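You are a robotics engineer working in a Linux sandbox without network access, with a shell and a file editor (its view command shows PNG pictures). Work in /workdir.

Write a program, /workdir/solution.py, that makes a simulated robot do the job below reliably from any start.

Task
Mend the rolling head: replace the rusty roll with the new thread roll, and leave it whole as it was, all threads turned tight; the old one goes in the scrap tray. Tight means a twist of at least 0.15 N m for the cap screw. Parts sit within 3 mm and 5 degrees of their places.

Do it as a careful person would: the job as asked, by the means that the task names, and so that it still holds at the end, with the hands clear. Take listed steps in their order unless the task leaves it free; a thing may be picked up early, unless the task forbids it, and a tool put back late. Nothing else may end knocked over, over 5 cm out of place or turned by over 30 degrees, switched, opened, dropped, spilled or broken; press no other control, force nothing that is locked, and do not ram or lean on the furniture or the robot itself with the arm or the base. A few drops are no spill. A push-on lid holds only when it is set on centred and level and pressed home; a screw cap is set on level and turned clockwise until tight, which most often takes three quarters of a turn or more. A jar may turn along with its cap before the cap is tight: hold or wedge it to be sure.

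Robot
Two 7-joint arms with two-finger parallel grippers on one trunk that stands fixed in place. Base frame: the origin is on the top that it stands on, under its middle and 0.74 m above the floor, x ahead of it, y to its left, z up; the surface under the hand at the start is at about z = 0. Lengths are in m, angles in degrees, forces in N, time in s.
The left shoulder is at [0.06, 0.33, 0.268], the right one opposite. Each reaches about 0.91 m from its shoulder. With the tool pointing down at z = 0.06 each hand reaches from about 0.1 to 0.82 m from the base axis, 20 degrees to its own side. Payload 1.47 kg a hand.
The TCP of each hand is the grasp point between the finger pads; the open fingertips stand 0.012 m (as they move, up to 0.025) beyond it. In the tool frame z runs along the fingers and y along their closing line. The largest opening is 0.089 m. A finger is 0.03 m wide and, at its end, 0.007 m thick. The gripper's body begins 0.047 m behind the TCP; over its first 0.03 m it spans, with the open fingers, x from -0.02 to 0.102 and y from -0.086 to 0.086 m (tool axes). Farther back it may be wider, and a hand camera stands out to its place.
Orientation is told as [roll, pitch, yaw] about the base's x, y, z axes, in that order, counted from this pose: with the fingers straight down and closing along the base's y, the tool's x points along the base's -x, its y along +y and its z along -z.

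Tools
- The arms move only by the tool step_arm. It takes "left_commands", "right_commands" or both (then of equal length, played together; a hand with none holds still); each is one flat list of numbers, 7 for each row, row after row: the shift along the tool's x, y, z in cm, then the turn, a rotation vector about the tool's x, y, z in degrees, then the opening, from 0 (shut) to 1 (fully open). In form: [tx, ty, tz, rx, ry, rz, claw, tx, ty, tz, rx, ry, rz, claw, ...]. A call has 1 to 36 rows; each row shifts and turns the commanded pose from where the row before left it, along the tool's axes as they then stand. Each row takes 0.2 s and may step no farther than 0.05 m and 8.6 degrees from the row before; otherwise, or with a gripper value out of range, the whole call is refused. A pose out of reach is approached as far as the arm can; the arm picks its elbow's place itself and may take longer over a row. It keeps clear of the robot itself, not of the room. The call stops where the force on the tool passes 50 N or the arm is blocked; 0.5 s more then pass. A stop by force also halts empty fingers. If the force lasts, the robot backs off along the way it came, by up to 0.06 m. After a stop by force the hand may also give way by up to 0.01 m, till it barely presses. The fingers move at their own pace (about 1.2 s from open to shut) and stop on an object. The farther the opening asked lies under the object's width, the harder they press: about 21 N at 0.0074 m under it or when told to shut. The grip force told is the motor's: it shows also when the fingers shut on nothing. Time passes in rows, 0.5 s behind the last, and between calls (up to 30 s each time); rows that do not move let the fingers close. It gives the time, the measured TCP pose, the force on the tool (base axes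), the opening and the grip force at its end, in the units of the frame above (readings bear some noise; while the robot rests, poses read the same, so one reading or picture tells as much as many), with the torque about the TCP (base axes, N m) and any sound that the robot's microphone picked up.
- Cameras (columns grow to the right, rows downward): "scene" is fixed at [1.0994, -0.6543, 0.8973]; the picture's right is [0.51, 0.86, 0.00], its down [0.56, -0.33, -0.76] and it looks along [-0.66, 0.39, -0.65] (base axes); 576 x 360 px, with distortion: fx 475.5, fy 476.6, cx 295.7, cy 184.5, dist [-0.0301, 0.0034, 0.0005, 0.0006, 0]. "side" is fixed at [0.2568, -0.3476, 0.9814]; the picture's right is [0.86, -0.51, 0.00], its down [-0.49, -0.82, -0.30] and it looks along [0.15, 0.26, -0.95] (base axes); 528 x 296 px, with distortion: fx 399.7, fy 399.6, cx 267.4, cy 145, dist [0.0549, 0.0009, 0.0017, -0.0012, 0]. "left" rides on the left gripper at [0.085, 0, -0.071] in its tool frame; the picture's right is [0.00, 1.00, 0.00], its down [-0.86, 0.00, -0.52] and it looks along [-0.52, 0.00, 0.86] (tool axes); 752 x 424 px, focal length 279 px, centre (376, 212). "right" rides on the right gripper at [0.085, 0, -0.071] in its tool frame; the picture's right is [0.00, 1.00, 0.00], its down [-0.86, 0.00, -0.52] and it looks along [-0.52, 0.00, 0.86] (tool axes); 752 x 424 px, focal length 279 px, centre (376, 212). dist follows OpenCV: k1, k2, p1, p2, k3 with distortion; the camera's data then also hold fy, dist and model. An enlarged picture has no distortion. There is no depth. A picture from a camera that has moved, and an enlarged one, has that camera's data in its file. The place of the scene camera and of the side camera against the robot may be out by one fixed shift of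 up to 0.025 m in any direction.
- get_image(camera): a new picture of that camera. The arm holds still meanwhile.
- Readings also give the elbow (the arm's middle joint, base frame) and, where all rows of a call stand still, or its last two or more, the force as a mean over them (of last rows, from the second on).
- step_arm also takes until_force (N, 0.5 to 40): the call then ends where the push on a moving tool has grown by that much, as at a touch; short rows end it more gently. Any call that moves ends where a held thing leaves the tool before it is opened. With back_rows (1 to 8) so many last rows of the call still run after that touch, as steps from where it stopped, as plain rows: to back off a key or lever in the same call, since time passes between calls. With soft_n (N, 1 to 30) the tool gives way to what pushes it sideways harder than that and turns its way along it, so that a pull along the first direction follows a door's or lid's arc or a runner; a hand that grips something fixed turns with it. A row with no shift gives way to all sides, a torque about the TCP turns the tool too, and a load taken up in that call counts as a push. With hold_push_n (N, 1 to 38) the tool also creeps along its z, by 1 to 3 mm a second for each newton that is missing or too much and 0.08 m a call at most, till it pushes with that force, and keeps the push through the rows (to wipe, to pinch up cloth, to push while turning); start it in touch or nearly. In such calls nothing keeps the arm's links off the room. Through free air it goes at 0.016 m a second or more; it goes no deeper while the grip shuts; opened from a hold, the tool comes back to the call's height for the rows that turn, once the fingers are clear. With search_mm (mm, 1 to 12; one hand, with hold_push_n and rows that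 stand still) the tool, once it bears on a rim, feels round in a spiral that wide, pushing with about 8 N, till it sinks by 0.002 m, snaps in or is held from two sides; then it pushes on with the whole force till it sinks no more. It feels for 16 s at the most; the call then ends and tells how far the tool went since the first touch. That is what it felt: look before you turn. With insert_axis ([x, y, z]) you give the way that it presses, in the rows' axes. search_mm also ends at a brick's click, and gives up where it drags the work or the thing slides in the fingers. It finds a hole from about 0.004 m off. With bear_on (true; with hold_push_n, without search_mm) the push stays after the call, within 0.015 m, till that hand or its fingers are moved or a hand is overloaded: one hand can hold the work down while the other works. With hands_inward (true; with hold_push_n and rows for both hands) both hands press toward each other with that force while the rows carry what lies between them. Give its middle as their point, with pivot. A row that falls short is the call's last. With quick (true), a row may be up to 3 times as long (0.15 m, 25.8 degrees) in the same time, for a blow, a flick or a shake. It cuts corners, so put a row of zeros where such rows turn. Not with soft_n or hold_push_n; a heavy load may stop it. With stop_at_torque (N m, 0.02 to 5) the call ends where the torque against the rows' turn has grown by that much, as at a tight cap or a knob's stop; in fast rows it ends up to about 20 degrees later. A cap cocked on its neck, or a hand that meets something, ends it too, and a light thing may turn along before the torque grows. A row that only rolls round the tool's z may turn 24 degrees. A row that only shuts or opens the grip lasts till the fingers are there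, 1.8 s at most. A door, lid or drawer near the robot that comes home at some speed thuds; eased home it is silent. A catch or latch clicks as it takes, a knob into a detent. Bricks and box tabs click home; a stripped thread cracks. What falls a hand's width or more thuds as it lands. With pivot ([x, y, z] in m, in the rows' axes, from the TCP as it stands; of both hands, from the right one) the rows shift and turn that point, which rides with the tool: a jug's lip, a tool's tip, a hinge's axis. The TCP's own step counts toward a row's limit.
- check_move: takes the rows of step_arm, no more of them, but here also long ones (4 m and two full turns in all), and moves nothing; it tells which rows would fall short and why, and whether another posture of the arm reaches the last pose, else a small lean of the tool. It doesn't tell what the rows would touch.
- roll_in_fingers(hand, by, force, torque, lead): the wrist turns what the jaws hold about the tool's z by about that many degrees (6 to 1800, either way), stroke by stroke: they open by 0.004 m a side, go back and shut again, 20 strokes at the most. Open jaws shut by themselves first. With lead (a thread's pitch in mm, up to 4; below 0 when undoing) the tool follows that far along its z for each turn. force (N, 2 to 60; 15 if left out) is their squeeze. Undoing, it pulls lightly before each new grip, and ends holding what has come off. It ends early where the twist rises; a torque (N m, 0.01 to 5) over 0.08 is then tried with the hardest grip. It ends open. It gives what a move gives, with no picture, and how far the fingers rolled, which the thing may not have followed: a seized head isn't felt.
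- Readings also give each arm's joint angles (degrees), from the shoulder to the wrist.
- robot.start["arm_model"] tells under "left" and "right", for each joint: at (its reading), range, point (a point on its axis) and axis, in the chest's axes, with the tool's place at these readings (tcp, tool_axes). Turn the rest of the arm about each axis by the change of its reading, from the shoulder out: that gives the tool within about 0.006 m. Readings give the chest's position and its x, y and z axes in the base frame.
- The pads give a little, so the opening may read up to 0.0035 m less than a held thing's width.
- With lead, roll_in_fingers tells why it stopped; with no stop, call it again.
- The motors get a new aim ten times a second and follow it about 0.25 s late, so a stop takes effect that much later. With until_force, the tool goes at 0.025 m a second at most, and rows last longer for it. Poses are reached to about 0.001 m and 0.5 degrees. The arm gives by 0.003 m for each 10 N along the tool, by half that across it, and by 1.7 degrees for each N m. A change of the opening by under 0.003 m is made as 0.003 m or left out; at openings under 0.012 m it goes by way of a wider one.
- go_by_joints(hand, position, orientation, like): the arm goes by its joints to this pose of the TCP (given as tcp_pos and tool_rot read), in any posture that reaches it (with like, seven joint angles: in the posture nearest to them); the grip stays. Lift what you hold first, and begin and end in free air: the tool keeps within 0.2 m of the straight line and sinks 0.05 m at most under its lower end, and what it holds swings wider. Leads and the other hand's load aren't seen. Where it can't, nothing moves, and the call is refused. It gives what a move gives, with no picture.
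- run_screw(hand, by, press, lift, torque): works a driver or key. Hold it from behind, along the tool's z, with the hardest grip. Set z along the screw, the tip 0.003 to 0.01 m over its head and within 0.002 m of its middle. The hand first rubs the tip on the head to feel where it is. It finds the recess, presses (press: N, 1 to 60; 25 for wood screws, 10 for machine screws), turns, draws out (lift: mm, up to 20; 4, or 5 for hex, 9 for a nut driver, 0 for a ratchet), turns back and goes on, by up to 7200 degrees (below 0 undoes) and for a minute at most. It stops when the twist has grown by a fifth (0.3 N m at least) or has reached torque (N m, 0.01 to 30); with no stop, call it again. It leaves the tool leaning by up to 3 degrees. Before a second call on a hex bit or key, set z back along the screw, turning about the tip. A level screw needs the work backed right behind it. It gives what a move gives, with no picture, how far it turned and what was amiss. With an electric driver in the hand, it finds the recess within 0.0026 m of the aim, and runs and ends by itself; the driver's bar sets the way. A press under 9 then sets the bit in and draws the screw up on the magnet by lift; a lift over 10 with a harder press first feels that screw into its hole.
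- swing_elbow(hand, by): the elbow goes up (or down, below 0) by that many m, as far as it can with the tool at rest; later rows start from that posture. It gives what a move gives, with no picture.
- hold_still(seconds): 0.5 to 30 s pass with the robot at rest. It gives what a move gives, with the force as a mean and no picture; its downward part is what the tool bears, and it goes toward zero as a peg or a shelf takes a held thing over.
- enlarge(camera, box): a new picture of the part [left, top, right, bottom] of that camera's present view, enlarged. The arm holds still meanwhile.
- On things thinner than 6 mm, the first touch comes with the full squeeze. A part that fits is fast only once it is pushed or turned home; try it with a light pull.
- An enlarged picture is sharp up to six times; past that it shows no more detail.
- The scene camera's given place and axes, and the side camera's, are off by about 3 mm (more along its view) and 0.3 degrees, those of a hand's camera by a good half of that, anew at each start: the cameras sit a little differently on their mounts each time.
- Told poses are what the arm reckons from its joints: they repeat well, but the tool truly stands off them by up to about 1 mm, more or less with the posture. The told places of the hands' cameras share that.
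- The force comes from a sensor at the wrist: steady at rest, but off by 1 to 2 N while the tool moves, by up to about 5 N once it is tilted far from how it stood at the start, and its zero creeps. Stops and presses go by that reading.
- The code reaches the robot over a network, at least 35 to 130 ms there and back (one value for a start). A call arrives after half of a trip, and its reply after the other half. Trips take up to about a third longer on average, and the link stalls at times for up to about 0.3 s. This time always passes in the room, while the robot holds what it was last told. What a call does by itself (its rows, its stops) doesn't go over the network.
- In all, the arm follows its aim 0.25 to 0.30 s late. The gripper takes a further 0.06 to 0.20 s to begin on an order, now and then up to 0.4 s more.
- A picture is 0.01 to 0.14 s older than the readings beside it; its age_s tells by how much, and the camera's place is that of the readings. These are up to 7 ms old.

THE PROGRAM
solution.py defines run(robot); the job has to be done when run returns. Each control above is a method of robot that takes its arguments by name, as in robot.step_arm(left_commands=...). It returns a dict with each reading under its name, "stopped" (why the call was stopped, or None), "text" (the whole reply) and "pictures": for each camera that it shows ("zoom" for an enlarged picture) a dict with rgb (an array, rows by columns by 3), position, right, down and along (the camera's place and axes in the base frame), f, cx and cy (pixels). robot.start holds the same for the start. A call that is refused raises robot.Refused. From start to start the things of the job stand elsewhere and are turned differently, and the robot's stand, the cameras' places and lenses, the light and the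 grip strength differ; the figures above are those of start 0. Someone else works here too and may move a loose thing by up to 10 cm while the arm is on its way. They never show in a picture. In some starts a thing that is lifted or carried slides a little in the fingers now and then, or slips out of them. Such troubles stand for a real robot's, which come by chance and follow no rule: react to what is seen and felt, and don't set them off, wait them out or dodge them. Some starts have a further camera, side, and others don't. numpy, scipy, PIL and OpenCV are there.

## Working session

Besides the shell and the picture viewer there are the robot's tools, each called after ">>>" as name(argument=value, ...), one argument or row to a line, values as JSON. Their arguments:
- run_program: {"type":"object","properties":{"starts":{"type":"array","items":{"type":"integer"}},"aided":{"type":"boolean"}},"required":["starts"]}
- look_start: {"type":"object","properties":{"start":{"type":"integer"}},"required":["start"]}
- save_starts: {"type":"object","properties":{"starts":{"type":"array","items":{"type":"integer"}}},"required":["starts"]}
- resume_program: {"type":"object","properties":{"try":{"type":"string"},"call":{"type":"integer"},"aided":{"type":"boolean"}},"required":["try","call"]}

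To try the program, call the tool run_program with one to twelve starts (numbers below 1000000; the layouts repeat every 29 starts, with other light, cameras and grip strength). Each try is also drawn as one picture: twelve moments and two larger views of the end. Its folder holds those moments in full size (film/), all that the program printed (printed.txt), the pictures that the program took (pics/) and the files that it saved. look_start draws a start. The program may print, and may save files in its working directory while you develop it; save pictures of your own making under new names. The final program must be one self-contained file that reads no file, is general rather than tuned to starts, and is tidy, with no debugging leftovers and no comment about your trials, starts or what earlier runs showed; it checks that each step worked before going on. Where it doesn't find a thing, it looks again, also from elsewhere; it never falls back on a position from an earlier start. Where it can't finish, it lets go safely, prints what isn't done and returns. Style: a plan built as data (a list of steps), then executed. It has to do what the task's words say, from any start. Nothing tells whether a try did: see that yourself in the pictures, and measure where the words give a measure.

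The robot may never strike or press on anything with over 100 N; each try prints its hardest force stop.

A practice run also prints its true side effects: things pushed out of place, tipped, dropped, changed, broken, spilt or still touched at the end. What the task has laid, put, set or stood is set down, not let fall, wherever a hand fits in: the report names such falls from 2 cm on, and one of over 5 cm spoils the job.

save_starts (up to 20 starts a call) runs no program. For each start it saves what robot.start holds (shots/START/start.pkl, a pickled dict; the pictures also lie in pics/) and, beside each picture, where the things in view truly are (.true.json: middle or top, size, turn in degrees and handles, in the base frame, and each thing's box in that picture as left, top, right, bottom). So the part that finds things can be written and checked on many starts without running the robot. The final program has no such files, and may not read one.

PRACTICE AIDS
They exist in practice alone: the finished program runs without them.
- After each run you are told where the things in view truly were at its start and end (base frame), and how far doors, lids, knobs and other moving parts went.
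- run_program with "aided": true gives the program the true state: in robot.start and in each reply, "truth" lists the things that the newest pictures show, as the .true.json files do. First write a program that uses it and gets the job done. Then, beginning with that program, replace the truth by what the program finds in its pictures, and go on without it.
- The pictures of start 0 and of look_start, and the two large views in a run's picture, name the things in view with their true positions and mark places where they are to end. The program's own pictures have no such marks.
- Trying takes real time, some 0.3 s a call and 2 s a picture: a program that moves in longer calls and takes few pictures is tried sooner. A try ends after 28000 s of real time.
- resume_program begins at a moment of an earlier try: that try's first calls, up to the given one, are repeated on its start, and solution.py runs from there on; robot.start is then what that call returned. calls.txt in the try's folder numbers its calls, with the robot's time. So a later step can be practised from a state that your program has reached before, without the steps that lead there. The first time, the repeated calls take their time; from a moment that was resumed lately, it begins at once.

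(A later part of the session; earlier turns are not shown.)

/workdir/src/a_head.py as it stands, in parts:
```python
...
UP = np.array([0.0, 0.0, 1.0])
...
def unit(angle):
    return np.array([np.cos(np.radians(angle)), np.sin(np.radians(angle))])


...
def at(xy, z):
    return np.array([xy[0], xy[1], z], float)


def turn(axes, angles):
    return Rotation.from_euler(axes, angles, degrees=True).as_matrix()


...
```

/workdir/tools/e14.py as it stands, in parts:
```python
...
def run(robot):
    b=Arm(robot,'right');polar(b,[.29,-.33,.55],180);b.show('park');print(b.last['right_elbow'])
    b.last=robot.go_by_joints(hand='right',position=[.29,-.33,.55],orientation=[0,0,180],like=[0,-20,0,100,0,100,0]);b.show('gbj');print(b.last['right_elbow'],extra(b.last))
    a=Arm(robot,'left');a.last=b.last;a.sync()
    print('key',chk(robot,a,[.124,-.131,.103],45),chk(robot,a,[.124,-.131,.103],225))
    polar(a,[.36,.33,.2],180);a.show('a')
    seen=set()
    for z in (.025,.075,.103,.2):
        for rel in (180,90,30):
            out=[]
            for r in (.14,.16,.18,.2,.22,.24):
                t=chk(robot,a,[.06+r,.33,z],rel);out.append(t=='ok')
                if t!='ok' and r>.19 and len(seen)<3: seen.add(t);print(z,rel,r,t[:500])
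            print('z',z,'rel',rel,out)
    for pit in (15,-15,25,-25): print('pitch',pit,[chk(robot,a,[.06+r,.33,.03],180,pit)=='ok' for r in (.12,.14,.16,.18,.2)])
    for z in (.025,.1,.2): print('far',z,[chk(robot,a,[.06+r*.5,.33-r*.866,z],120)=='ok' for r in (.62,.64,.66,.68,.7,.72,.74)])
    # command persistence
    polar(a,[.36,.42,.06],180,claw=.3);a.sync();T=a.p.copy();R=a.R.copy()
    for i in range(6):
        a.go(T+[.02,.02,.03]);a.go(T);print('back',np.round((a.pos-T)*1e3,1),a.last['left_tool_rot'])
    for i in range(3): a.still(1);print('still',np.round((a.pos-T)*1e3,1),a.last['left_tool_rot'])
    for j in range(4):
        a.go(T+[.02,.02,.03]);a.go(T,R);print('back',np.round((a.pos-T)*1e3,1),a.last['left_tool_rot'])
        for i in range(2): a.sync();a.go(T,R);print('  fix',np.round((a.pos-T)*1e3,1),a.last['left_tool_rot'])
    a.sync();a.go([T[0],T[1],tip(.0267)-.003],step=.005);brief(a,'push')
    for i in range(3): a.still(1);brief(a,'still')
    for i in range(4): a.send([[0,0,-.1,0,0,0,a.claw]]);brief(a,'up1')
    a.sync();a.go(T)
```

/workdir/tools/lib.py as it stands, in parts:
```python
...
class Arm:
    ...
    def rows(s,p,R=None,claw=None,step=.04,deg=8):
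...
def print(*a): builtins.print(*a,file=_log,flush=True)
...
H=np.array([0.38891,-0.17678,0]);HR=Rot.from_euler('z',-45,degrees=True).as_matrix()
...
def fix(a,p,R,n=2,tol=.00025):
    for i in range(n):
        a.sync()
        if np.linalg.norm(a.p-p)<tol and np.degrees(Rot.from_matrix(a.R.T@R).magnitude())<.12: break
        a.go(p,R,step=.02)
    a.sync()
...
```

```bash
cd /workdir && cut -c1-600 runs/016_start4/log.txt
```

```text
park t 5.3 pos [0.2902, -0.3297, 0.5509] cmd [0.2902, -0.3297, 0.5509] rot [0.0, 0.1, 179.7] F [-0.1, -0.4, 0.3] M [0.06, -0.01, 0.0] gap 0.0888 gf 0.1 J [-6.9, -28.9, 3.3, 86.7, 1.9, 122.1, -2.7]
[-0.0349, -0.3161, 0.5499]
gbj t 6.3 pos [0.2901, -0.3299, 0.5498] cmd [0.2902, -0.3297, 0.5509] rot [0.0, 0.0, 179.7] F [0.0, -0.1, 0.0] M [0.02, 0.0, 0.0] gap 0.0888 gf 0.1 J [-0.2, -28.9, 0.1, 87.0, 0.1, 121.9, 0.2]
[-0.0361, -0.329, 0.55] 
key left hand would fall short: row 4, 5 (row 4: the arm would meet the other arm; short by 0.027 m and 2.0 degrees; another posture of the arm reaches the last pose) ok
a t 12.0 pos [0.3597, 0.3294, 0.1996] cmd [0.3597, 0.3294, 0.1996] rot [0.2, -0.1, -179.7] F [-0.3, 0.1, 0.0] M [-0.01, -0.04, 0.01] gap 0.0888 gf 0.0 J [14.9, -33.5, -13.7, 151.1, -8.3, 62.0, 7.6]
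z 0.025 rel 180 [False, False, True, True, True, True]
z 0.025 rel 90 [False, False, True, True, True, True]
z 0.025 rel 30 [False, False, True, True, True, True]
z 0.075 rel 180 [False, True, True, True, True, True]
z 0.075 rel 90 [False, True, True, True, True, True]
z 0.075 rel 30 [False, True, True, True, True, True]
z 0.103 rel 180 [True, True, True, True, True, True]
z 0.103 rel 90 [False, True, True, True, True, True]
z 0.103 rel 30 [False, True, True, True, True, True]
z 0.2 rel 180 [True, True, True, True, True, True]
z 0.2 rel 90 [False, True, True, True, True, True]
z 0.2 rel 30 [False, True, True, True, True, True]
pitch 15 [False, False, False, False, False]
pitch -15 [False, True, True, True, True]
pitch 25 [False, False, False, False, False]
pitch -25 [False, True, True, True, True]
far 0.025 [True, True, True, True, True, False, False]
far 0.1 [True, True, True, True, True, False, False]
far 0.2 [True, True, True, True, True, False, False]
back [ 0.2 -0.2  0.3] [-0.1, 0.4, -163.7]
back [0.3 0.  0.4] [-0.1, 0.4, -163.7]
back [ 0.5 -0.1  0.1] [-0.1, 0.3, -163.7]
back [ 0.4  0.  -0.2] [-0.1, 0.3, -163.7]
back [ 0.5 -0.7  0.2] [-0.1, 0.3, -163.7]
back [0.6 0.  0.3] [-0.1, 0.3, -163.7]
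still [0.6 0.1 0.5] [-0.1, 0.3, -163.7]
still [0.6 0.1 0.5] [-0.1, 0.3, -163.7]
still [0.6 0.1 0.5] [-0.1, 0.3, -163.7]
back [ 0.1 -0.4  0.3] [-0.1, 0.3, -163.7]
  fix [ 0.4 -0.1  0.4] [-0.1, 0.3, -163.7]
  fix [-0.2  0.8 -0.7] [0.0, -0.2, -163.7]
back [-0.3  0.  -1. ] [0.0, -0.2, -163.7]
  fix [0.2 0.1 0.7] [-0.1, 0.3, -163.7]
  fix [ 0.   0.1 -0.3] [-0.1, 0.3, -163.7]
back [0.  0.2 0. ] [-0.1, 0.3, -163.8]
  fix [0.  0.3 0.2] [-0.1, 0.3, -163.7]
  fix [ 0.1 -0.2  0. ] [0.5, -0.1, -163.7]
back [-0.1 -0.1 -0.1] [0.5, -0.1, -163.7]
  fix [-0.2 -0.2 -0.3] [-0.1, 0.3, -163.7]
  fix [-0.2 -0.3 -0.4] [-0.1, 0.3, -163.7]
push 64.9 [0.3607, 0.4208, 0.0252] [0.0, 0.2, -163.8] F [-2.4, -0.3, 7.2] M [-0.05, 0.13, 0.01] g 0.0269 J7 1.7 
still 65.8 [0.3607, 0.4208, 0.0252] [0.0, 0.1, -163.8] F [-2.3, -0.3, 7.2] M [-0.07, 0.17, 0.01] g 0.0269 J7 1.7 
still 66.6 [0.3607, 0.4208, 0.0252] [0.0, 0.1, -163.8] F [-2.5, -0.3, 7.2] M [-0.08, 0.14, 0.01] g 0.0269 J7 1.7 
still 67.5 [0.3607, 0.4208, 0.0252] [0.0, 0.1, -163.8] F [-2.5, -0.3, 7.2] M [-0.07, 0.14, 0.01] g 0.0269 J7 1.7 
up1 68.4 [0.3607, 0.4208, 0.0252] [0.0, 0.2, -163.8] F [-1.3, 0.1, 4.0] M [-0.05, 0.09, 0.0] g 0.0264 J7 1.7 
up1 69.3 [0.3607, 0.4208, 0.0253] [-0.1, 0.3, -163.7] F [-0.2, 0.3, 1.0] M [-0.02, 0.01, 0.01] g 0.0264 J7 2.0 
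up1 70.2 [0.3606, 0.4208, 0.0253] [-0.1, 0.3, -163.7] F [-0.2, 0.2, 0.5] M [-0.02, 0.0, 0.01] g 0.0264 J7 2.0 
up1 71.0 [0.3603, 0.4207, 0.0263] [-0.1, 0.3, -163.7] F [0.1, -0.1, -0.3] M [0.02, 0.02, 0.0] g 0.0269 J7 2.3 
```

```bash
cd /workdir
python3 - <<'E'
import cv2,numpy as np
def crop(f,x,y,w,h,s): 
    im=cv2.imread(f)[y:y+h,x:x+w];im=(255*(im/255.)**.7).astype('uint8');return cv2.resize(im,(int(w*s),int(h*s)),interpolation=cv2.INTER_CUBIC)
a=crop('runs/015_start9/h0_zoom.png',280,20,250,280,3)
b=crop('runs/011_start3/p3_zoom.png',380,20,250,280,3)
c=crop('runs/011_start3/p7_zoom.png',250,80,250,230,3)
d=crop('runs/011_start3/p4_zoom.png',250,70,250,230,3)
cv2.imwrite('view/t.png',np.vstack([np.hstack([a,b]),np.hstack([c,d])]))
E
```

```text
(no output)
```

View /workdir/view/t.png

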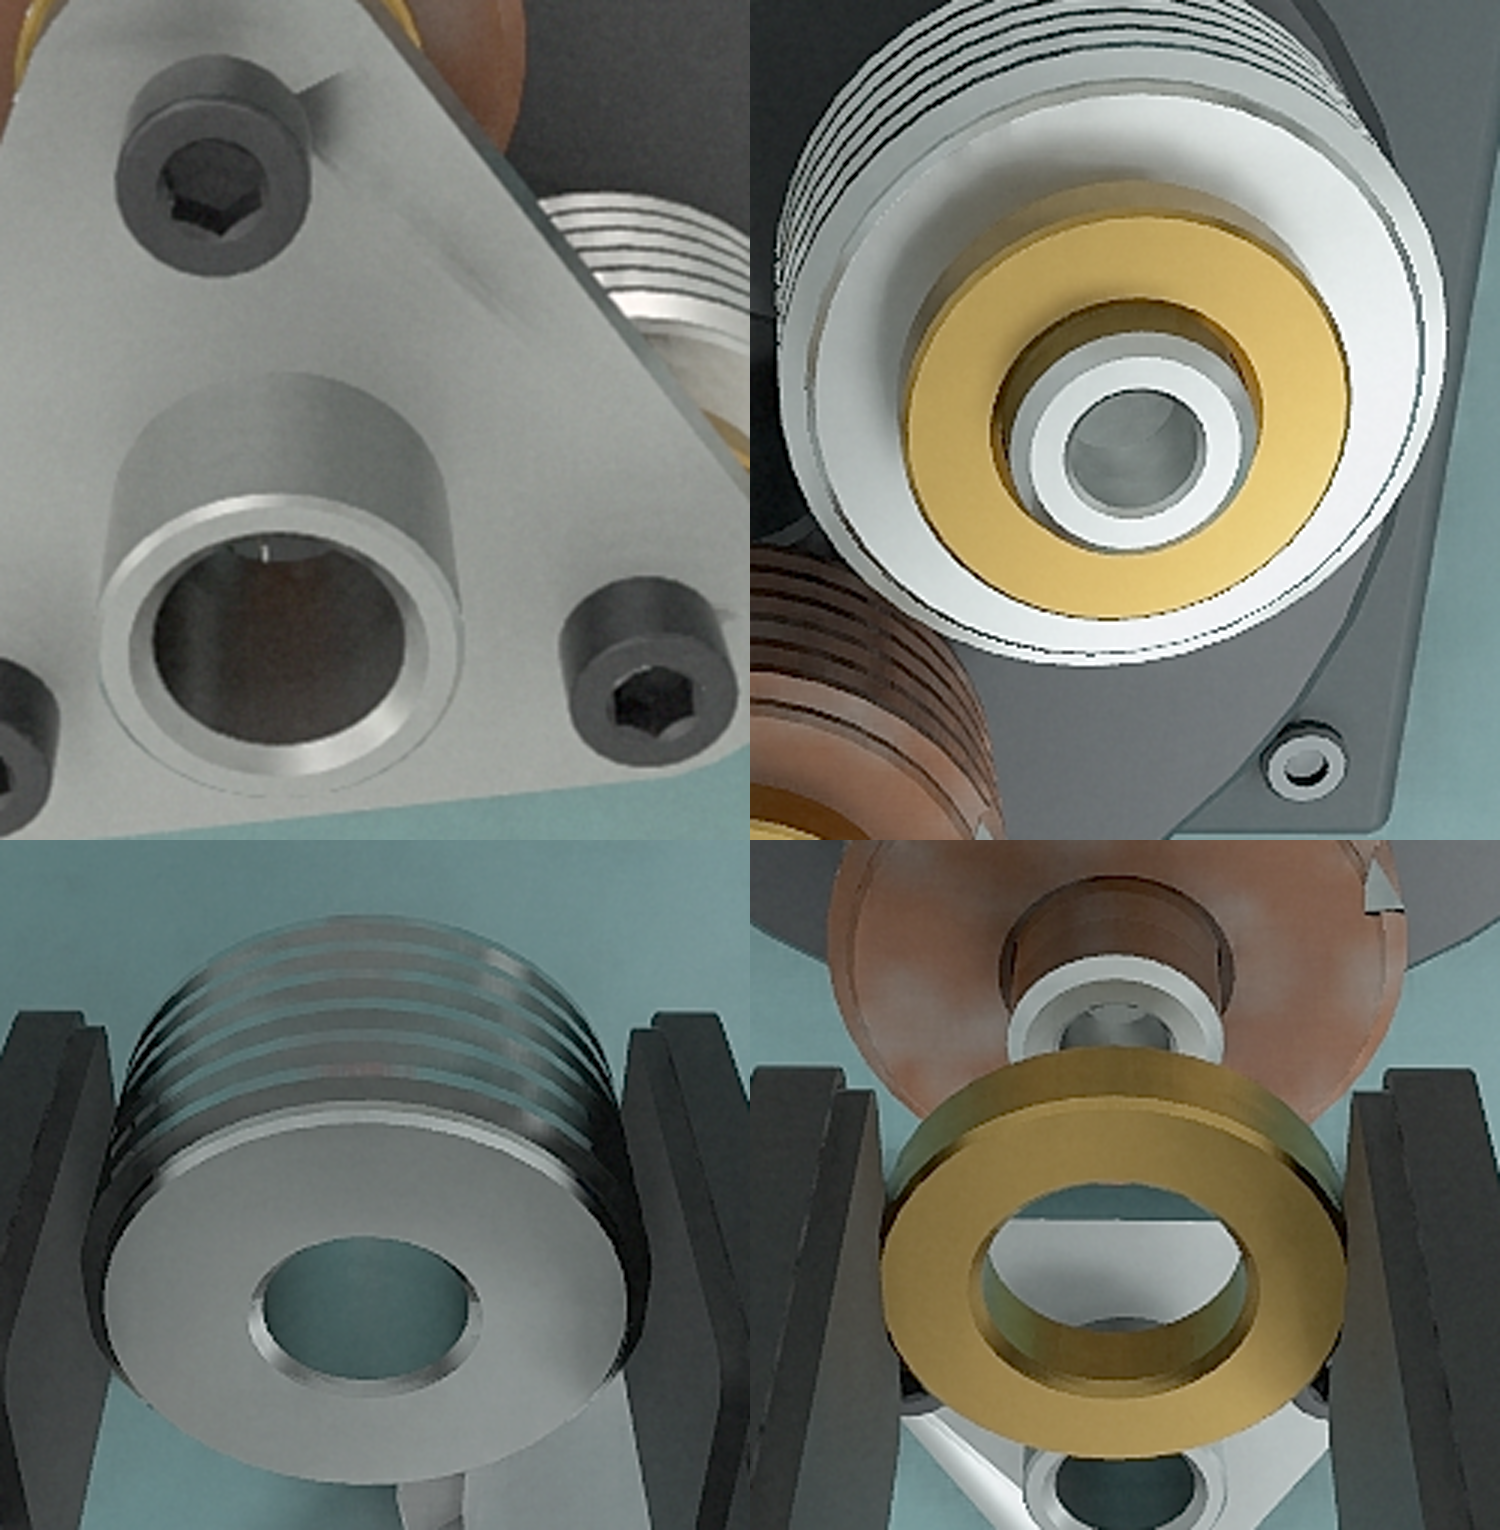

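```bash
cd /workdir && cat > src/c_view.py <<'E'


class View:
    """One picture, with its camera moved by the given shift."""

    def __init__(self, picture, shift=(0.0, 0.0, 0.0)):
        self.rgb = picture["rgb"]
        self.eye = np.array(picture["position"], float) + shift
        self.axes = np.array([picture[name] for name in ("right", "down", "along")], float)
        self.focal = picture["f"]
        self.centre = np.array([picture["cx"], picture["cy"]], float)
        self._tensors = {}

    def project(self, points):
        local = (np.asarray(points, float) - self.eye) @ self.axes.T
        return self.centre + self.focal * local[..., :2] / np.maximum(local[..., 2:], 1e-3)

    def shows(self, pixels):
        height, width = self.rgb.shape[:2]
        return np.all((pixels >= 2) & (pixels <= [width - 3, height - 3]), axis=-1)

    def edge_strength(self, pixels, normals, blur):
        """How much more the colour changes across an edge at these pixels than along it."""
        if blur not in self._tensors:
            tone = np.sqrt(self.rgb.astype(np.float32) / 255)
            tone = cv2.GaussianBlur(tone, (0, 0), min(blur, 1.0))
            gx, gy = (cv2.Sobel(tone, cv2.CV_32F, i, 1 - i, scale=0.125) for i in (1, 0))
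            tensor = np.dstack([(gx * gx - gy * gy).mean(2), (2 * gx * gy).mean(2)])
            size = np.linalg.norm(tensor, axis=2, keepdims=True) + 1e-12
            if blur > 1:
                tensor = cv2.GaussianBlur(tensor / size * np.tanh(size / STRONG_EDGE ** 2), (0, 0), blur)
            self._tensors[blur] = tensor
        tensor = sample(self._tensors[blur], pixels)
        nx, ny = normals[..., 0], normals[..., 1]
        return tensor[..., 0] * (nx * nx - ny * ny) + tensor[..., 1] * 2 * nx * ny


def sample(image, pixels):
    """The image's values at these pixels, 0 outside it."""
    flat = np.clip(pixels, -9, 9000).reshape(-1, 2).astype(np.float32)
    padded = np.pad(flat, ((0, -len(flat) % 1024), (0, 0))).reshape(-1, 1024, 2)
    values = cv2.remap(image, padded, None, cv2.INTER_LINEAR)
    return values.reshape(-1, *image.shape[2:])[:len(flat)].reshape(*pixels.shape[:-1], *image.shape[2:])


def rim(radius, z, seen=0, centre=(0.0, 0.0), arc=(0.0, 360.0)):
    """Points on a level circle, as rows of (point, tangent, facing).

    seen is NEAR or FAR for a rim that shows only where its outside faces the eye or faces away.
    """
    count = max(6, int(radius * np.radians(arc[1] - arc[0]) / 0.0012))
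    out = unit(arc[0] + (np.arange(count) + 0.5) * (arc[1] - arc[0]) / count).T
    out = np.column_stack([out, np.zeros(count)])
    return np.stack([at(centre, z) + radius * out, np.cross(UP, out), seen * out], axis=1)


def line(start, end, facing=(0.0, 0.0, 0.0)):
    """Points on a straight edge, in the form that rim gives."""
    length = np.linalg.norm(end - start)
    points = np.linspace(start, end, max(3, int(length / 0.0012)))
    return np.stack(np.broadcast_arrays(points, (end - start) / length, facing), axis=1)


def draw(view, edges, origin, axes):
    """Pixels and picture normals of a placed part's edges, and which of them can be seen."""
    points, tangents, facing = (edges[:, i] @ axes.T for i in range(3))
    points = points + origin
    pixels = view.project(points)
    along = view.project(points + 1e-4 * tangents) - pixels
    normals = along[:, ::-1] * [1, -1] / (np.linalg.norm(along, axis=1, keepdims=True) + 1e-9)
    visible = (np.sum(facing * (view.eye - points), axis=1) >= 0) & view.shows(pixels)
    return pixels, normals, visible


def search(view, edges, place, trials, blur=2.0):
    """How well the picture's edges agree with the part at each trial of place's parameters."""
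    edges = edges[::max(1, len(edges) // 200)]
    scores = []
    for trial in trials:
        pixels, normals, visible = draw(view, edges, *place(trial))
        scores.append(np.sum(view.edge_strength(pixels, normals, blur)[visible]))
    return np.array(scores)


def snap(view, pixels, normals, reach):
    """The way from each pixel along its normal to the best edge within reach, and its weight."""
    steps = np.arange(-reach - 0.5, reach + 0.51, 0.25)
    probes = pixels[:, None] + steps[:, None] * normals[:, None]
    strength = np.sqrt(np.maximum(view.edge_strength(probes, normals[:, None], 0.8), 0))
    strength = ndimage.gaussian_filter1d(strength, 2.0, axis=1, mode="nearest")
    peaks = np.zeros_like(strength)
    inner = strength[:, 1:-1]
    peaks[:, 1:-1] = np.where((inner > strength[:, :-2]) & (inner >= strength[:, 2:]), inner, 0)
    peaks = np.tanh(peaks / STRONG_EDGE)
    best = np.argmax(peaks * np.exp(-0.5 * (steps / reach) ** 2), axis=1)
    return steps[best], peaks[np.arange(len(best)), best]


def refine(sights, place, guess, sway):
    """Fit place(parameters, index) to the edges seen in each (view, edges) pair.

    sway tells how far each parameter is expected from its guess.  Gives the parameters
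    and the share of the edges that are then borne out.
    """
    guess = np.array(guess, float)
    found = guess.copy()
    for reach in (4.0, 3.0, 2.0, 1.5, 1.5):
        matches = []
        for index, (view, edges) in enumerate(sights):
            pixels, normals, visible = draw(view, edges, *place(found, index))
            pixels, normals = pixels[visible], normals[visible]
            if len(pixels) < 10:
                return found, 0.0
            way, weight = snap(view, pixels, normals, reach)
            matches.append((edges[visible, 0], pixels + way[:, None] * normals, normals, weight))

        def misses(parameters):
            out = []
            for index, (points, targets, normals, weight) in enumerate(matches):
                origin, axes = place(parameters, index)
                pixels = sights[index][0].project(points @ axes.T + origin)
                out.append(np.sum((pixels - targets) * normals, axis=1) * weight)
            return np.concatenate(out + [(parameters - guess) / sway])

        found = least_squares(misses, found, loss="soft_l1", f_scale=0.4, x_scale=sway,
                              max_nfev=8).x
    weights = np.concatenate([match[3] for match in matches])
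    borne_out = (weights > 0.25) & (np.abs(misses(found)[:len(weights)]) < weights)
    return found, float(borne_out.mean())
E
cat > tools/dev.py <<'E'
# loads the src files for offline work
import glob,pickle,sys,time
import numpy as np
for f in sorted(glob.glob('/workdir/src/[a-z]_*.py')): exec(compile(open(f).read(),f,'exec'),globals())
HEADS={'A':(0.38891,-0.17678,-45),'B':(.31820,.10607,-135),'C':(.24749,.03536,-135),'D':(.31820,.17678,-135),'E':(.2,-.15,-90),'F':(.31820,-.10607,-45),'G':(.35355,-.21213,-45)}
LAY={s:k for k,v in dict(A=(0,1,3,5,7,12,16,18,24,25,27),B=(2,6,10,11,15,17,19,20),C=(4,13,26,28),D=(8,22),E=(9,23),F=(14,),G=(21,)).items() for s in v}
def head_of(s): return HEADS[LAY[s%29]]
def load(f): return pickle.load(open(f,'rb'))
def pic_of(r): return list(r['pictures'].values())[0]
def tool_of(p):
    C=np.array([[0,1,0],[-.855,0,-.5186],[-.5186,0,.855]]);A=np.array([p['right'],p['down'],p['along']]);R=A.T@C
    return p['position']-R@[.085,0,-.071],R
def overlay(view,edges,origin,axes,s=2,im=None,col=(0,0,255)):
    if im is None: im=cv2.resize((255*(view.rgb[...,::-1]/255.)**.75).astype('uint8'),None,fx=s,fy=s,interpolation=cv2.INTER_CUBIC)
    px,n,v=draw(view,edges,origin,axes)
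    for p in px[v]: cv2.circle(im,tuple(int(round(x)) for x in ((p+.5)*s-.5)*16),12,col,-1,cv2.LINE_AA,4)
    return im
E
cat >> src/a_head.py <<'E'


STRONG_EDGE = 0.025
NEAR, FAR = 1, -1
E
cat > tools/g1.py <<'E'
exec(open('/workdir/tools/dev.py').read())
G=dict(bore=[.009,.0245],inch=[.0105,.026],outch=[.0122,.026],out=[.013,.0252],foot=[.013,.008],stop=[.0065,.0155],sbot=[.0065,.008],outline=[.013,.008],under=[.013,0.0])
SC=[.031*unit(t) for t in (0,120,240)]
def outline(r,z,seen):
    out=[]
    for i,t in enumerate((0,120,240)):
        out.append(rim(r,z,seen,SC[i],(t-60,t+60)));n=unit(t+60)
        out.append(line(at(SC[i]+r*n,z),at(SC[(i+1)%3]+r*n,z),seen*at(n,0)))
    return np.vstack(out)
def parts(G):
    return dict(bore=rim(*G['bore']),inch=rim(*G['inch']),outch=rim(*G['outch']),out=rim(*G['out']),foot=rim(*G['foot'],NEAR),
      stop=np.vstack([rim(*G['stop'],FAR,c) for c in SC]),sbot=np.vstack([rim(*G['sbot'],NEAR,c) for c in SC]),outline=outline(*G['outline'],0),under=outline(*G['under'],NEAR))
if __name__=='__main__':
  for it in range(3):
    P=parts(G);rows={k:[] for k in P}
    E=np.vstack([P[k] for k in (('bore','stop','sbot') if it==0 else P)])
    for s in (9,4,6,8,12,16,21,13,15,22):
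        pics=[pic_of(load(f'runs/015_start{s}/h{i}.pkl')) for i in range(4)];H=head_of(s)
        V=[View(p) for p in pics];TR=[tool_of(p)[1] for p in pics]
        g=np.mgrid[-.004:.0041:.0005,-.004:.0041:.0005].reshape(2,-1).T
        A=[];b=[]
        for v,R in zip(V,TR):
            sc=search(v,E,lambda d:(at(np.array(H[:2])+d,.076),turn('z',H[2]-90)),g);d=g[sc.argmax()]
            A.append(np.hstack([np.eye(2),-R[:2,:2]]));b.append(d)
        x=np.linalg.lstsq(np.vstack(A),np.hstack(b),rcond=None)[0]
        place=lambda p,i:(at(p[:2],.076)-TR[i]@p[3:6],turn('z',p[2]))
        p,q=refine([(v,E) for v in V],place,[H[0]+x[0],H[1]+x[1],H[2]-90,x[2],x[3],0],np.array([.003,.003,3,.003,.003,.003]))
        p,q=refine([(v,E) for v in V],place,p,np.array([.003,.003,3,.003,.003,.003]))
        if it==2: print(s,np.round((p[:2]-H[:2])*1e3,2),round(p[2]-H[2]+90,2),np.round(p[3:]*1e3,2),round(q,2))
        for k in P:
            for i,v in enumerate(V):
                px,n,vis=draw(v,P[k],*place(p,i));w,wt=snap(v,px[vis],n[vis],3.)
                J=[]
                for j in (0,1):
                    e=P[k].copy();e[:,0]+=1e-4*(np.cross(e[:,1],UP) if j==0 else UP);J.append(np.sum((draw(v,e,*place(p,i))[0]-px)*n,1)[vis]/1e-4)
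                rows[k].append(np.column_stack([*J,w,wt]))
        if s==9 and it==2: cv2.imwrite('view/t.png',overlay(V[0],E,*place(p,0)))
    for k in P:
        r=np.vstack(rows[k]);x=least_squares(lambda x:(r[:,:2]@x*1e-3-r[:,2])*r[:,3],[0,0],loss='cauchy',f_scale=.5).x*1e-3
        if it==2: print(k,np.round((G[k]+x)*1e3,2),'strength',r[:,3].mean().round(2),'inl',np.mean((np.abs(r[:,:2]@x-r[:,2])<1)&(r[:,3]>.25)).round(2))
        if k=='outline': G[k][0]+=x[0];G['under'][0]=G[k][0]
E
time python3 tools/g1.py
```

```text
9 [-0.55  1.05] 0.13 [-1.55  0.99  4.26] 0.53
4 [0.3 1.4] 0.12 [-1.25 -0.86  2.09] 0.57
6 [-1.09 -0.16] -0.04 [-2.88 -0.29  5.59] 0.54
8 [0.26 0.08] -0.15 [-3.38  2.39  4.87] 0.57
12 [0.86 0.59] -0.06 [-3.1   0.14  0.35] 0.55
16 [ 0.8  -0.81] 0.01 [-1.66 -1.19  6.08] 0.51
21 [1.02 0.32] -0.1 [-2.58  0.18  1.94] 0.53
13 [-0.17 -1.1 ] 0.23 [-1.94 -1.14  2.19] 0.56
15 [ 1.04 -0.4 ] 0.12 [-0.45  0.91  3.71] 0.55
22 [-0.13  1.02] 0.11 [-2.77 -0.88  1.8 ] 0.56
bore [ 8.72 24.07] strength 0.98 inl 0.75
inch [10.2  25.73] strength 0.81 inl 0.81
outch [12.2  25.83] strength 0.68 inl 0.68
out [12.76 25.07] strength 0.74 inl 0.73
foot [12.68  7.93] strength 0.62 inl 0.81
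stop [ 7.02 14.27] strength 0.84 inl 0.35
sbot [6.38 7.56] strength 0.76 inl 0.35
outline [13.28  8.01] strength 0.83 inl 0.8
under [13.24 -0.22] strength 0.85 inl 0.81
real	0m15.418s
user	0m19.671s
sys	0m0.532s
```

View /workdir/view/t.png

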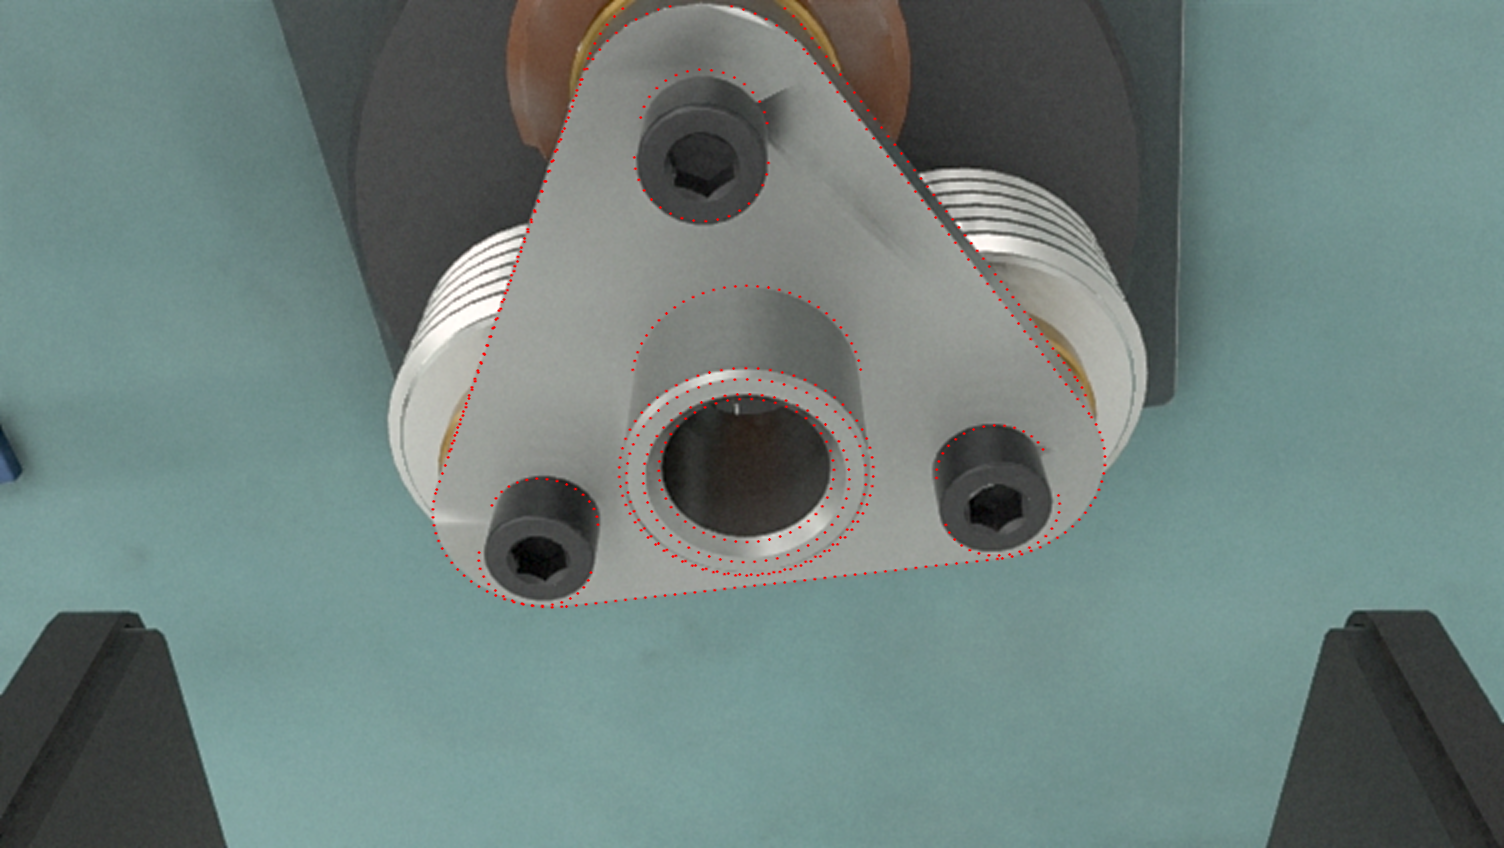

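```bash
cd /workdir && cat > tools/g2.py <<'E'
__name__='x';exec(open('/workdir/tools/g1.py').read())
G['outline'][0]=G['under'][0]=.014
D={}
for s in (9,4,6,8,12,16,21,13,15,22):
    pics=[pic_of(load(f'runs/015_start{s}/h{i}.pkl')) for i in range(4)];H=head_of(s)
    V=[View(p) for p in pics];TR=[tool_of(p)[1] for p in pics];P=parts(G);E=np.vstack([P[k] for k in ('stop','sbot')])
    g=np.mgrid[-.005:.0051:.0005,-.005:.0051:.0005].reshape(2,-1).T;A=[];b=[]
    for v,R in zip(V,TR):
        sc=search(v,E,lambda d:(at(np.array(H[:2])+d,.076),turn('z',H[2]-90)),g);d=g[sc.argmax()]
        A.append(np.hstack([np.eye(2),-R[:2,:2]]));b.append(d)
    x=np.linalg.lstsq(np.vstack(A),np.hstack(b),rcond=None)[0]
    D[s]=[V,TR,np.array([H[0]+x[0],H[1]+x[1],H[2]-90,x[2],x[3],0])]
for it in range(5):
    P=parts(G);rows={k:[] for k in P};E=np.vstack([P[k] for k in (('stop','sbot') if it<2 else P)])
    for s,(V,TR,p) in D.items():
        H=head_of(s)
        place=lambda p,i:(at(p[:2],.076)-TR[i]@p[3:6],turn('z',p[2]))
        p,q=refine([(v,E) for v in V],place,p,np.array([.003,.003,3,.003,.003,.003]));D[s][2]=p
        if it in(1,4): print(s,np.round((p[:2]-H[:2])*1e3,2),round(p[2]-H[2]+90,2),np.round(p[3:]*1e3,2),round(q,2))
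        for k in P:
            for i,v in enumerate(V):
                px,n,vis=draw(v,P[k],*place(p,i));w,wt=snap(v,px[vis],n[vis],3.);J=[]
                for j in (0,1):
                    e=P[k].copy();e[:,0]+=1e-4*(np.cross(e[:,1],UP) if j==0 else UP);J.append(np.sum((draw(v,e,*place(p,i))[0]-px)*n,1)[vis]/1e-4)
                rows[k].append(np.column_stack([*J,w,wt]))
        if s==9: cv2.imwrite('view/t.png',overlay(V[0],np.vstack(list(P.values())),*place(p,0)))
    for k in P:
        r=np.vstack(rows[k]);x=least_squares(lambda x:(r[:,:2]@x*1e-3-r[:,2])*r[:,3],[0,0],loss='cauchy',f_scale=.5).x*1e-3
        if it in(1,4): print(k,np.round((G[k]+x)*1e3,2),'strength',r[:,3].mean().round(2),'inl',np.mean((np.abs(r[:,:2]@x-r[:,2])<1)&(r[:,3]>.25)).round(2))
        if k not in('stop','sbot'): G[k]=list(G[k]+x)
E
time python3 tools/g2.py
```

```text
9 [-0.47  1.06] 0.12 [0.25 1.02 1.33] 0.86
4 [0.33 1.47] 0.09 [ 0.6  -0.9  -0.95] 0.94
6 [-1.08 -0.13] -0.07 [-1.02 -0.22  2.55] 0.94
8 [0.22 0.09] -0.18 [-1.73  2.43  2.38] 0.9
12 [0.79 0.58] -0.08 [-1.21  0.17 -2.78] 0.93
16 [ 0.66 -0.86] -0.04 [ 0.12 -1.18  3.49] 0.9
21 [1.02 0.26] -0.17 [-0.78  0.16 -0.88] 0.93
13 [-0.1  -0.99] 0.2 [-0.22 -1.16 -0.5 ] 0.89
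15 [ 1.1  -0.38] 0.08 [1.34 0.91 0.95] 0.92
22 [-0.13  1.13] 0.06 [-0.98 -0.95 -1.08] 0.89
bore [ 8.91 24.41] strength 0.97 inl 0.83
inch [10.42 26.09] strength 0.82 inl 0.88
outch [12.4  26.05] strength 0.68 inl 0.74
out [13.02 25.39] strength 0.76 inl 0.77
foot [12.96  7.91] strength 0.62 inl 0.83
stop [ 6.47 15.53] strength 1.0 inl 0.97
sbot [6.45 7.92] strength 0.91 inl 0.85
outline [13.95  8.  ] strength 0.84 inl 0.87
under [13.87 -0.21] strength 0.84 inl 0.81
9 [-0.47  1.04] 0.12 [0.23 1.03 1.43] 0.79
4 [0.34 1.45] 0.1 [ 0.58 -0.91 -0.92] 0.88
6 [-1.07 -0.13] -0.07 [-1.07 -0.21  2.67] 0.87
8 [0.24 0.11] -0.15 [-1.7   2.4   2.37] 0.86
12 [0.8  0.59] -0.06 [-1.27  0.17 -2.67] 0.86
16 [ 0.71 -0.84] -0.02 [ 0.1  -1.2   3.54] 0.85
21 [1.02 0.27] -0.14 [-0.81  0.17 -0.88] 0.85
13 [-0.1  -1.01] 0.21 [-0.18 -1.16 -0.54] 0.83
15 [ 1.07 -0.38] 0.09 [1.37 0.93 0.89] 0.85
22 [-0.12  1.09] 0.08 [-0.99 -0.93 -1.08] 0.88
bore [ 8.9 24.4] strength 0.97 inl 0.8
inch [10.41 26.07] strength 0.82 inl 0.87
outch [12.41 26.07] strength 0.68 inl 0.74
out [13.02 25.38] strength 0.76 inl 0.76
foot [12.95  7.9 ] strength 0.62 inl 0.83
stop [ 6.47 15.52] strength 1.0 inl 0.97
sbot [6.44 7.9 ] strength 0.91 inl 0.85
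outline [13.94  8.  ] strength 0.84 inl 0.88
under [13.86 -0.24] strength 0.83 inl 0.83
real	0m8.761s
user	0m11.313s
sys	0m0.208s
```

```bash
cd /workdir
cat > tools/c1.py <<'E'
exec(open('/workdir/tools/dev.py').read())
def hsv(rgb): 
    r,g,b=rgb; h=cv2.cvtColor(np.float32([[rgb]])/255,cv2.COLOR_RGB2HSV)[0,0]; return '%3d/%.2f/%.2f'%((h[0]+30)%360-30,h[1],h[2])
for s in range(0,29,2):
    st=load(f'shots/{s}/start.pkl');o=[]
    for c in ('left','right'):
        im=st['pictures'][c]['rgb'].reshape(-1,3).astype(float)+1
        a=np.log(im[:,0]/im[:,1]);m=(a<-.15)&(im[:,1]>40)&(np.abs(np.log(im[:,2]/im[:,1]))<.2)
        o.append('%.2f %s'%(m.mean(),hsv(np.median(im[m],0)) if m.any() else ''))
    print(s,o,end=' ' if s%4==0 else '\n')
print()
for s in (9,4,6,8,12,16,21,13,15,22):
    R=[load(f'runs/015_start{s}/s{h}{i}.pkl') for h in 'lr' for i in range(4)]
    T={}
    for r in R:
        for t in r['truth']:
            if 'centre' in t and not(t['name']=='thread roll' and t['centre'][2]>.02): T[t['name']]=np.array(t['centre'])
    o=[]
    for n,P in (('tray',T['scrap tray']*[1,1,0]),('key',at(T['tee handled hex key'],.112)),('new',T['thread roll']+[.015,0,.013]),('tab',at(T['thread roll']+[0.04,0,0],0))):
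        c=[]
        for r in R:
            v=View(pic_of(r));p=v.project(P)
            if v.shows(p) and p[1]<250: c.append(sample(v.rgb,p[None])[0])
        o.append(n+' '+' '.join(hsv(x) for x in (c[0],c[-1])))
    print(s,' | '.join(o))
E
python3 tools/c1.py
```

```text
0 ['0.38 172/0.26/0.51', '0.48 172/0.27/0.56'] 2 ['0.39 193/0.36/0.50', '0.42 187/0.36/0.53']
4 ['0.36 179/0.28/0.47', '0.23 178/0.30/0.42'] 6 ['0.43 185/0.30/0.47', '0.54 189/0.39/0.49']
8 ['0.43 177/0.33/0.51', '0.34 166/0.24/0.50'] 10 ['0.44 187/0.36/0.44', '0.32 183/0.32/0.40']
12 ['0.50 181/0.30/0.55', '0.43 184/0.32/0.51'] 14 ['0.32 176/0.28/0.49', '0.40 182/0.33/0.51']
16 ['0.46 186/0.29/0.54', '0.39 181/0.29/0.47'] 18 ['0.35 178/0.27/0.47', '0.42 178/0.29/0.53']
20 ['0.45 176/0.28/0.45', '0.38 173/0.32/0.47'] 22 ['0.39 166/0.28/0.45', '0.30 170/0.30/0.42']
24 ['0.42 157/0.23/0.45', '0.47 165/0.29/0.51'] 26 ['0.42 181/0.33/0.52', '0.39 186/0.36/0.44']
28 ['0.42 178/0.26/0.49', '0.38 183/0.30/0.43'] 
9 tray   3/0.67/0.48   2/0.70/0.57 | key  18/0.56/0.89  19/0.65/0.78 | new  23/0.11/0.90  52/0.04/0.85 | tab 171/0.20/0.42 173/0.24/0.47
4 tray   2/0.66/0.45   2/0.67/0.53 | key  18/0.58/0.77  19/0.59/0.79 | new 145/0.04/0.75 134/0.05/0.66 | tab 182/0.27/0.35 175/0.28/0.42
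6 tray   0/0.58/0.42   0/0.63/0.40 | key  19/0.72/0.73  18/0.53/0.73 | new 155/0.04/0.51 196/0.16/0.62 | tab 182/0.29/0.35 190/0.38/0.40
8 tray   3/0.65/0.44   3/0.73/0.51 | key  21/0.60/0.82  19/0.61/0.83 | new 159/0.10/0.61  55/0.08/0.63 | tab 178/0.32/0.41 163/0.25/0.41
12 tray   2/0.63/0.52   0/0.61/0.44 | key  19/0.55/0.78  19/0.63/0.73 | new 175/0.08/0.73 179/0.07/0.51 | tab 184/0.31/0.49 183/0.32/0.41
16 tray   0/0.56/0.47   0/0.59/0.48 | key  17/0.61/0.73  19/0.66/0.73 | new 179/0.05/0.75 134/0.03/0.58 | tab 185/0.29/0.43 179/0.26/0.38
21 tray   3/0.61/0.50   3/0.62/0.51 | key  19/0.65/0.80  19/0.65/0.80 | new   0/0.00/1.00  90/0.06/0.62 | tab 171/0.25/0.55 170/0.28/0.44
13 tray   3/0.63/0.56   2/0.69/0.51 | key  18/0.62/0.73  18/0.61/0.87 | new 179/0.00/1.00  80/0.04/0.55 | tab 182/0.24/0.40  19/0.07/0.36
15 tray   1/0.65/0.41   2/0.67/0.45 | key  21/0.71/0.75  18/0.59/0.68 | new 174/0.07/0.60 167/0.06/0.61 | tab 182/0.32/0.35 181/0.31/0.39Traceback (most recent call last):
  File "/workdir/tools/c1.py", line 19, in <module>
    for n,P in (('tray',T['scrap tray']*[1,1,0]),('key',at(T['tee handled hex key'],.112)),('new',T['thread roll']+[.015,0,.013]),('tab',at(T['thread roll']+[0.04,0,0],0))):
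                        ~^^^^^^^^^^^^^^
KeyError: 'scrap tray'
```

```bash
cd /workdir && cat > tools/m1.py <<'E'
exec(open('/workdir/tools/dev.py').read())
CELL=.004
GRID=np.stack(np.meshgrid(np.arange(-.15,.85,CELL),np.arange(-.65,.65,CELL),indexing='ij'),-1)
def chroma(rgb):
    t=np.log(cv2.GaussianBlur(rgb.astype(np.float32),(0,0),1)+4);return t[...,[0,2]]-t[...,1:2]
out=[]
for s in map(int,sys.argv[1:]):
    F=[];S=[];C=[]
    for h in 'lr':
        V=[View(pic_of(load(f'runs/015_start{s}/s{h}{i}.pkl'))) for i in range(4)]
        ch=np.vstack([chroma(v.rgb)[::4,::4].reshape(-1,2) for v in V]);ch=ch[np.hypot(*ch.T)>.15]
        Hh,ex,ey=np.histogram2d(*ch.T,bins=60,range=[[-1.2,1.2]]*2);i,j=np.unravel_index(ndimage.gaussian_filter(Hh,1).argmax(),Hh.shape);m=np.array([ex[i],ey[j]])+.02
        m=np.median(ch[np.hypot(*(ch-m).T)<.15],0);print(s,h,m.round(2),end=' ')
        for v in V:
            c=chroma(v.rgb);tab=((np.hypot(*(c-m).transpose(2,0,1))<.17)&(v.rgb[...,1]>35)).astype(np.float32)
            F.append([sample(tab,v.project(np.dstack([GRID,np.full(GRID.shape[:2],z)]))) for z in (0,.04,.11)])
    F=np.array(F).max(0);out.append((np.rot90(np.dstack([F[0],F[1],F[2]]),2)*255).astype('uint8'))
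cv2.imwrite('view/t.png',cv2.resize(np.vstack([np.hstack(out[:3]),np.hstack(out[3:])]),None,fx=1.5,fy=1.5))
E
python3 tools/m1.py 9 4 6 8 21 22
```

```text
9 l [-0.26 -0.04] 9 r [-0.27 -0.02] 4 l [-0.32  0.  ] 4 r [-0.32 -0.01] 6 l [-0.31  0.02] 6 r [-0.4   0.06] 8 l [-0.37 -0.01] 8 r [-0.26 -0.06] 21 l [-0.29 -0.03] 21 r [-0.3  -0.04] 22 l [-0.29 -0.06] 22 r [-0.33 -0.04] 
```

View /workdir/view/t.png

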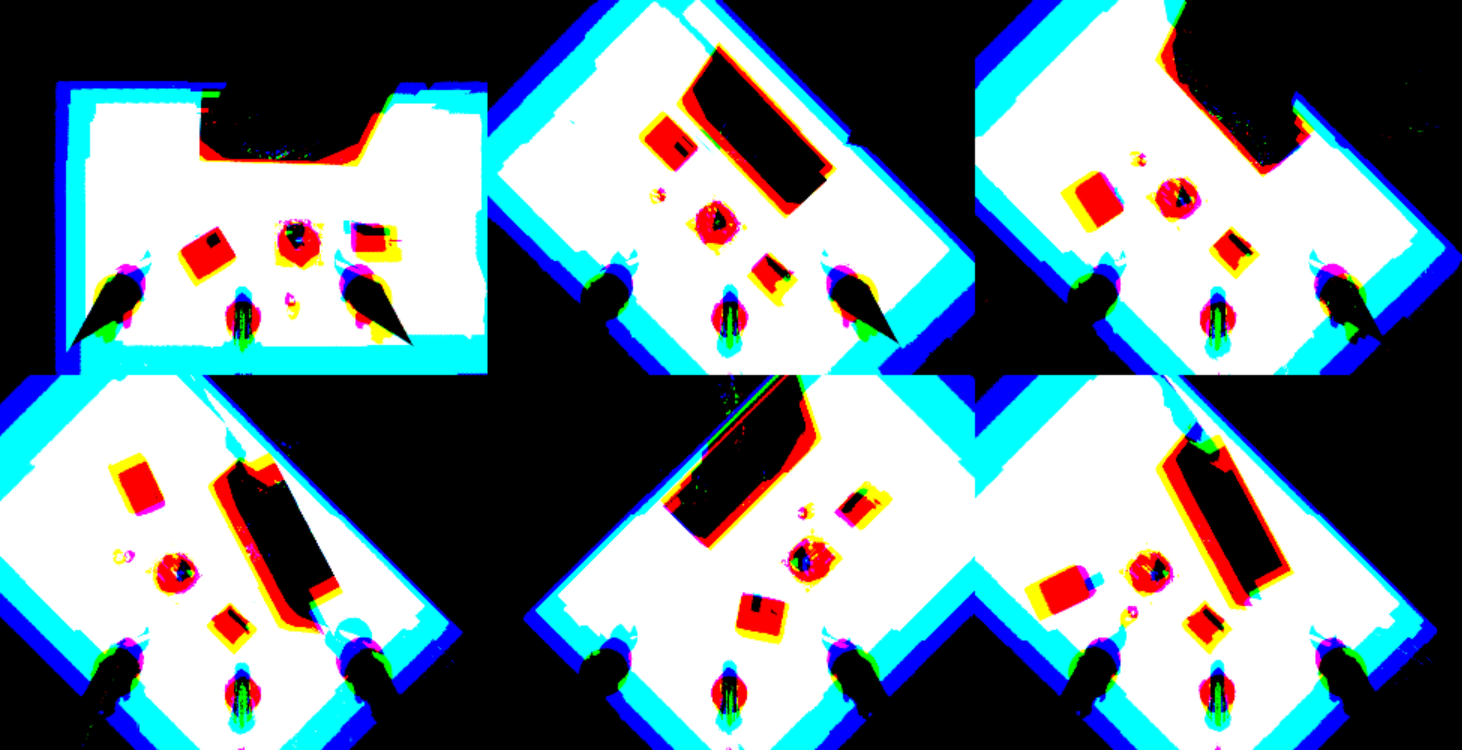

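```bash
cd /workdir && ls runs/015_start9/pics | head -8; cat runs/015_start9/pics/$(ls runs/015_start9/pics | grep json | grep zoom | head -1); echo; head -12 runs/015_start9/calls.txt | cut -c1-200; python3 - <<'E'
import glob,json,collections
c=collections.Counter()
for f in glob.glob('shots/*/pics/*.true.json'):
    d=json.load(open(f)); d=d if isinstance(d,list) else d.get('things',d)
    for t in d:
        if 'size' in t: c[t['name'],tuple(t['size'])]+=1
print(c)
E
python3 - <<'E'
exec(open('/workdir/tools/dev.py').read())
def hsv(rgb): 
    h=cv2.cvtColor(np.float32([[rgb]])/255,cv2.COLOR_RGB2HSV)[0,0]; return '%3d/%.2f/%.2f'%((h[0]+30)%360-30,h[1],h[2])
for s in (9,4,6,8,12,16,21):
    H=head_of(s);o=[]
    for i in range(3):
        v=View(pic_of(load(f'runs/015_start{s}/h{i}.pkl')));P=at(np.array(H[:2])+.050*unit(H[2]-90),.07);p=v.project(P)
        if v.shows(p): o.append(hsv(sample(v.rgb,p[None])[0]))
    print(s,'rust',o)
for f,p in (('p5',(375,158)),('p4',(372,265)),('p3',(232,205)),('p6',(544,196)),('p6',(320,230)),('p4',(320,100))): print(f,hsv(pic_of(load(f'runs/011_start3/{f}.pkl'))['rgb'][p[1],p[0]]),end='; ')
E
```

```text
000_left.json
000_left.png
000_right.json
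000_right.png
000_scene.json
000_scene.png
000_side.json
000_side.png
{"position": [0.1156, -0.1378, 0.2214], "right": [0.135, 0.9908, 0.004], "down": [0.8488, -0.1177, 0.5154], "along": [0.5111, -0.0662, -0.8569], "f": 694.2, "cx": 378.5, "cy": 182.1, "age_s": 0.036}
1 1.0 s step_arm
2 3.0 s step_arm
3 5.0 s step_arm
4 5.1 s get_image
5 6.5 s step_arm
6 6.6 s get_image
7 8.1 s step_arm
8 8.2 s get_image
9 9.6 s step_arm
10 9.7 s get_image
11 10.5 s step_arm
12 12.7 s step_arm
Counter({('thread roll', (0.046, 0.046, 0.026)): 348, ('cap screw', (0.013, 0.013, 0.021)): 348, ('bronze thrust washer', (0.03, 0.03, 0.006)): 312, ('front plate', (0.081, 0.074, 0.026)): 116, ('rusty roll', (0.046, 0.046, 0.026)): 116, ('scrap tray', (0.124, 0.094)): 116, ('leaflet', (0.42, 0.193, 0.265)): 116, ('tee handled hex key', (0.076, 0.018, 0.108)): 116, ('scrap tray', (0.13, 0.1, 0.03)): 112})
9 rust [' 19/0.56/0.34', '120/0.11/0.04']
4 rust [' 20/0.46/0.40', '179/0.04/0.27', '155/0.05/0.41']
6 rust [' 21/0.54/0.35', '179/0.06/0.49', '210/0.09/0.25']
8 rust [' 25/0.53/0.32', '159/0.11/0.45', '159/0.10/0.45']
12 rust [' 21/0.35/0.37', '210/0.12/0.27', '181/0.33/0.41']
16 rust [' 19/0.53/0.36', '200/0.07/0.16', '143/0.05/0.38']
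21 rust [' 21/0.46/0.44', '179/0.03/0.25', '111/0.07/0.41']
p5  40/0.66/0.51; p4  40/0.62/0.54; p3  40/0.60/0.41; p6  42/0.78/0.42; p6  19/0.49/0.30; p4  20/0.52/0.26; 
```

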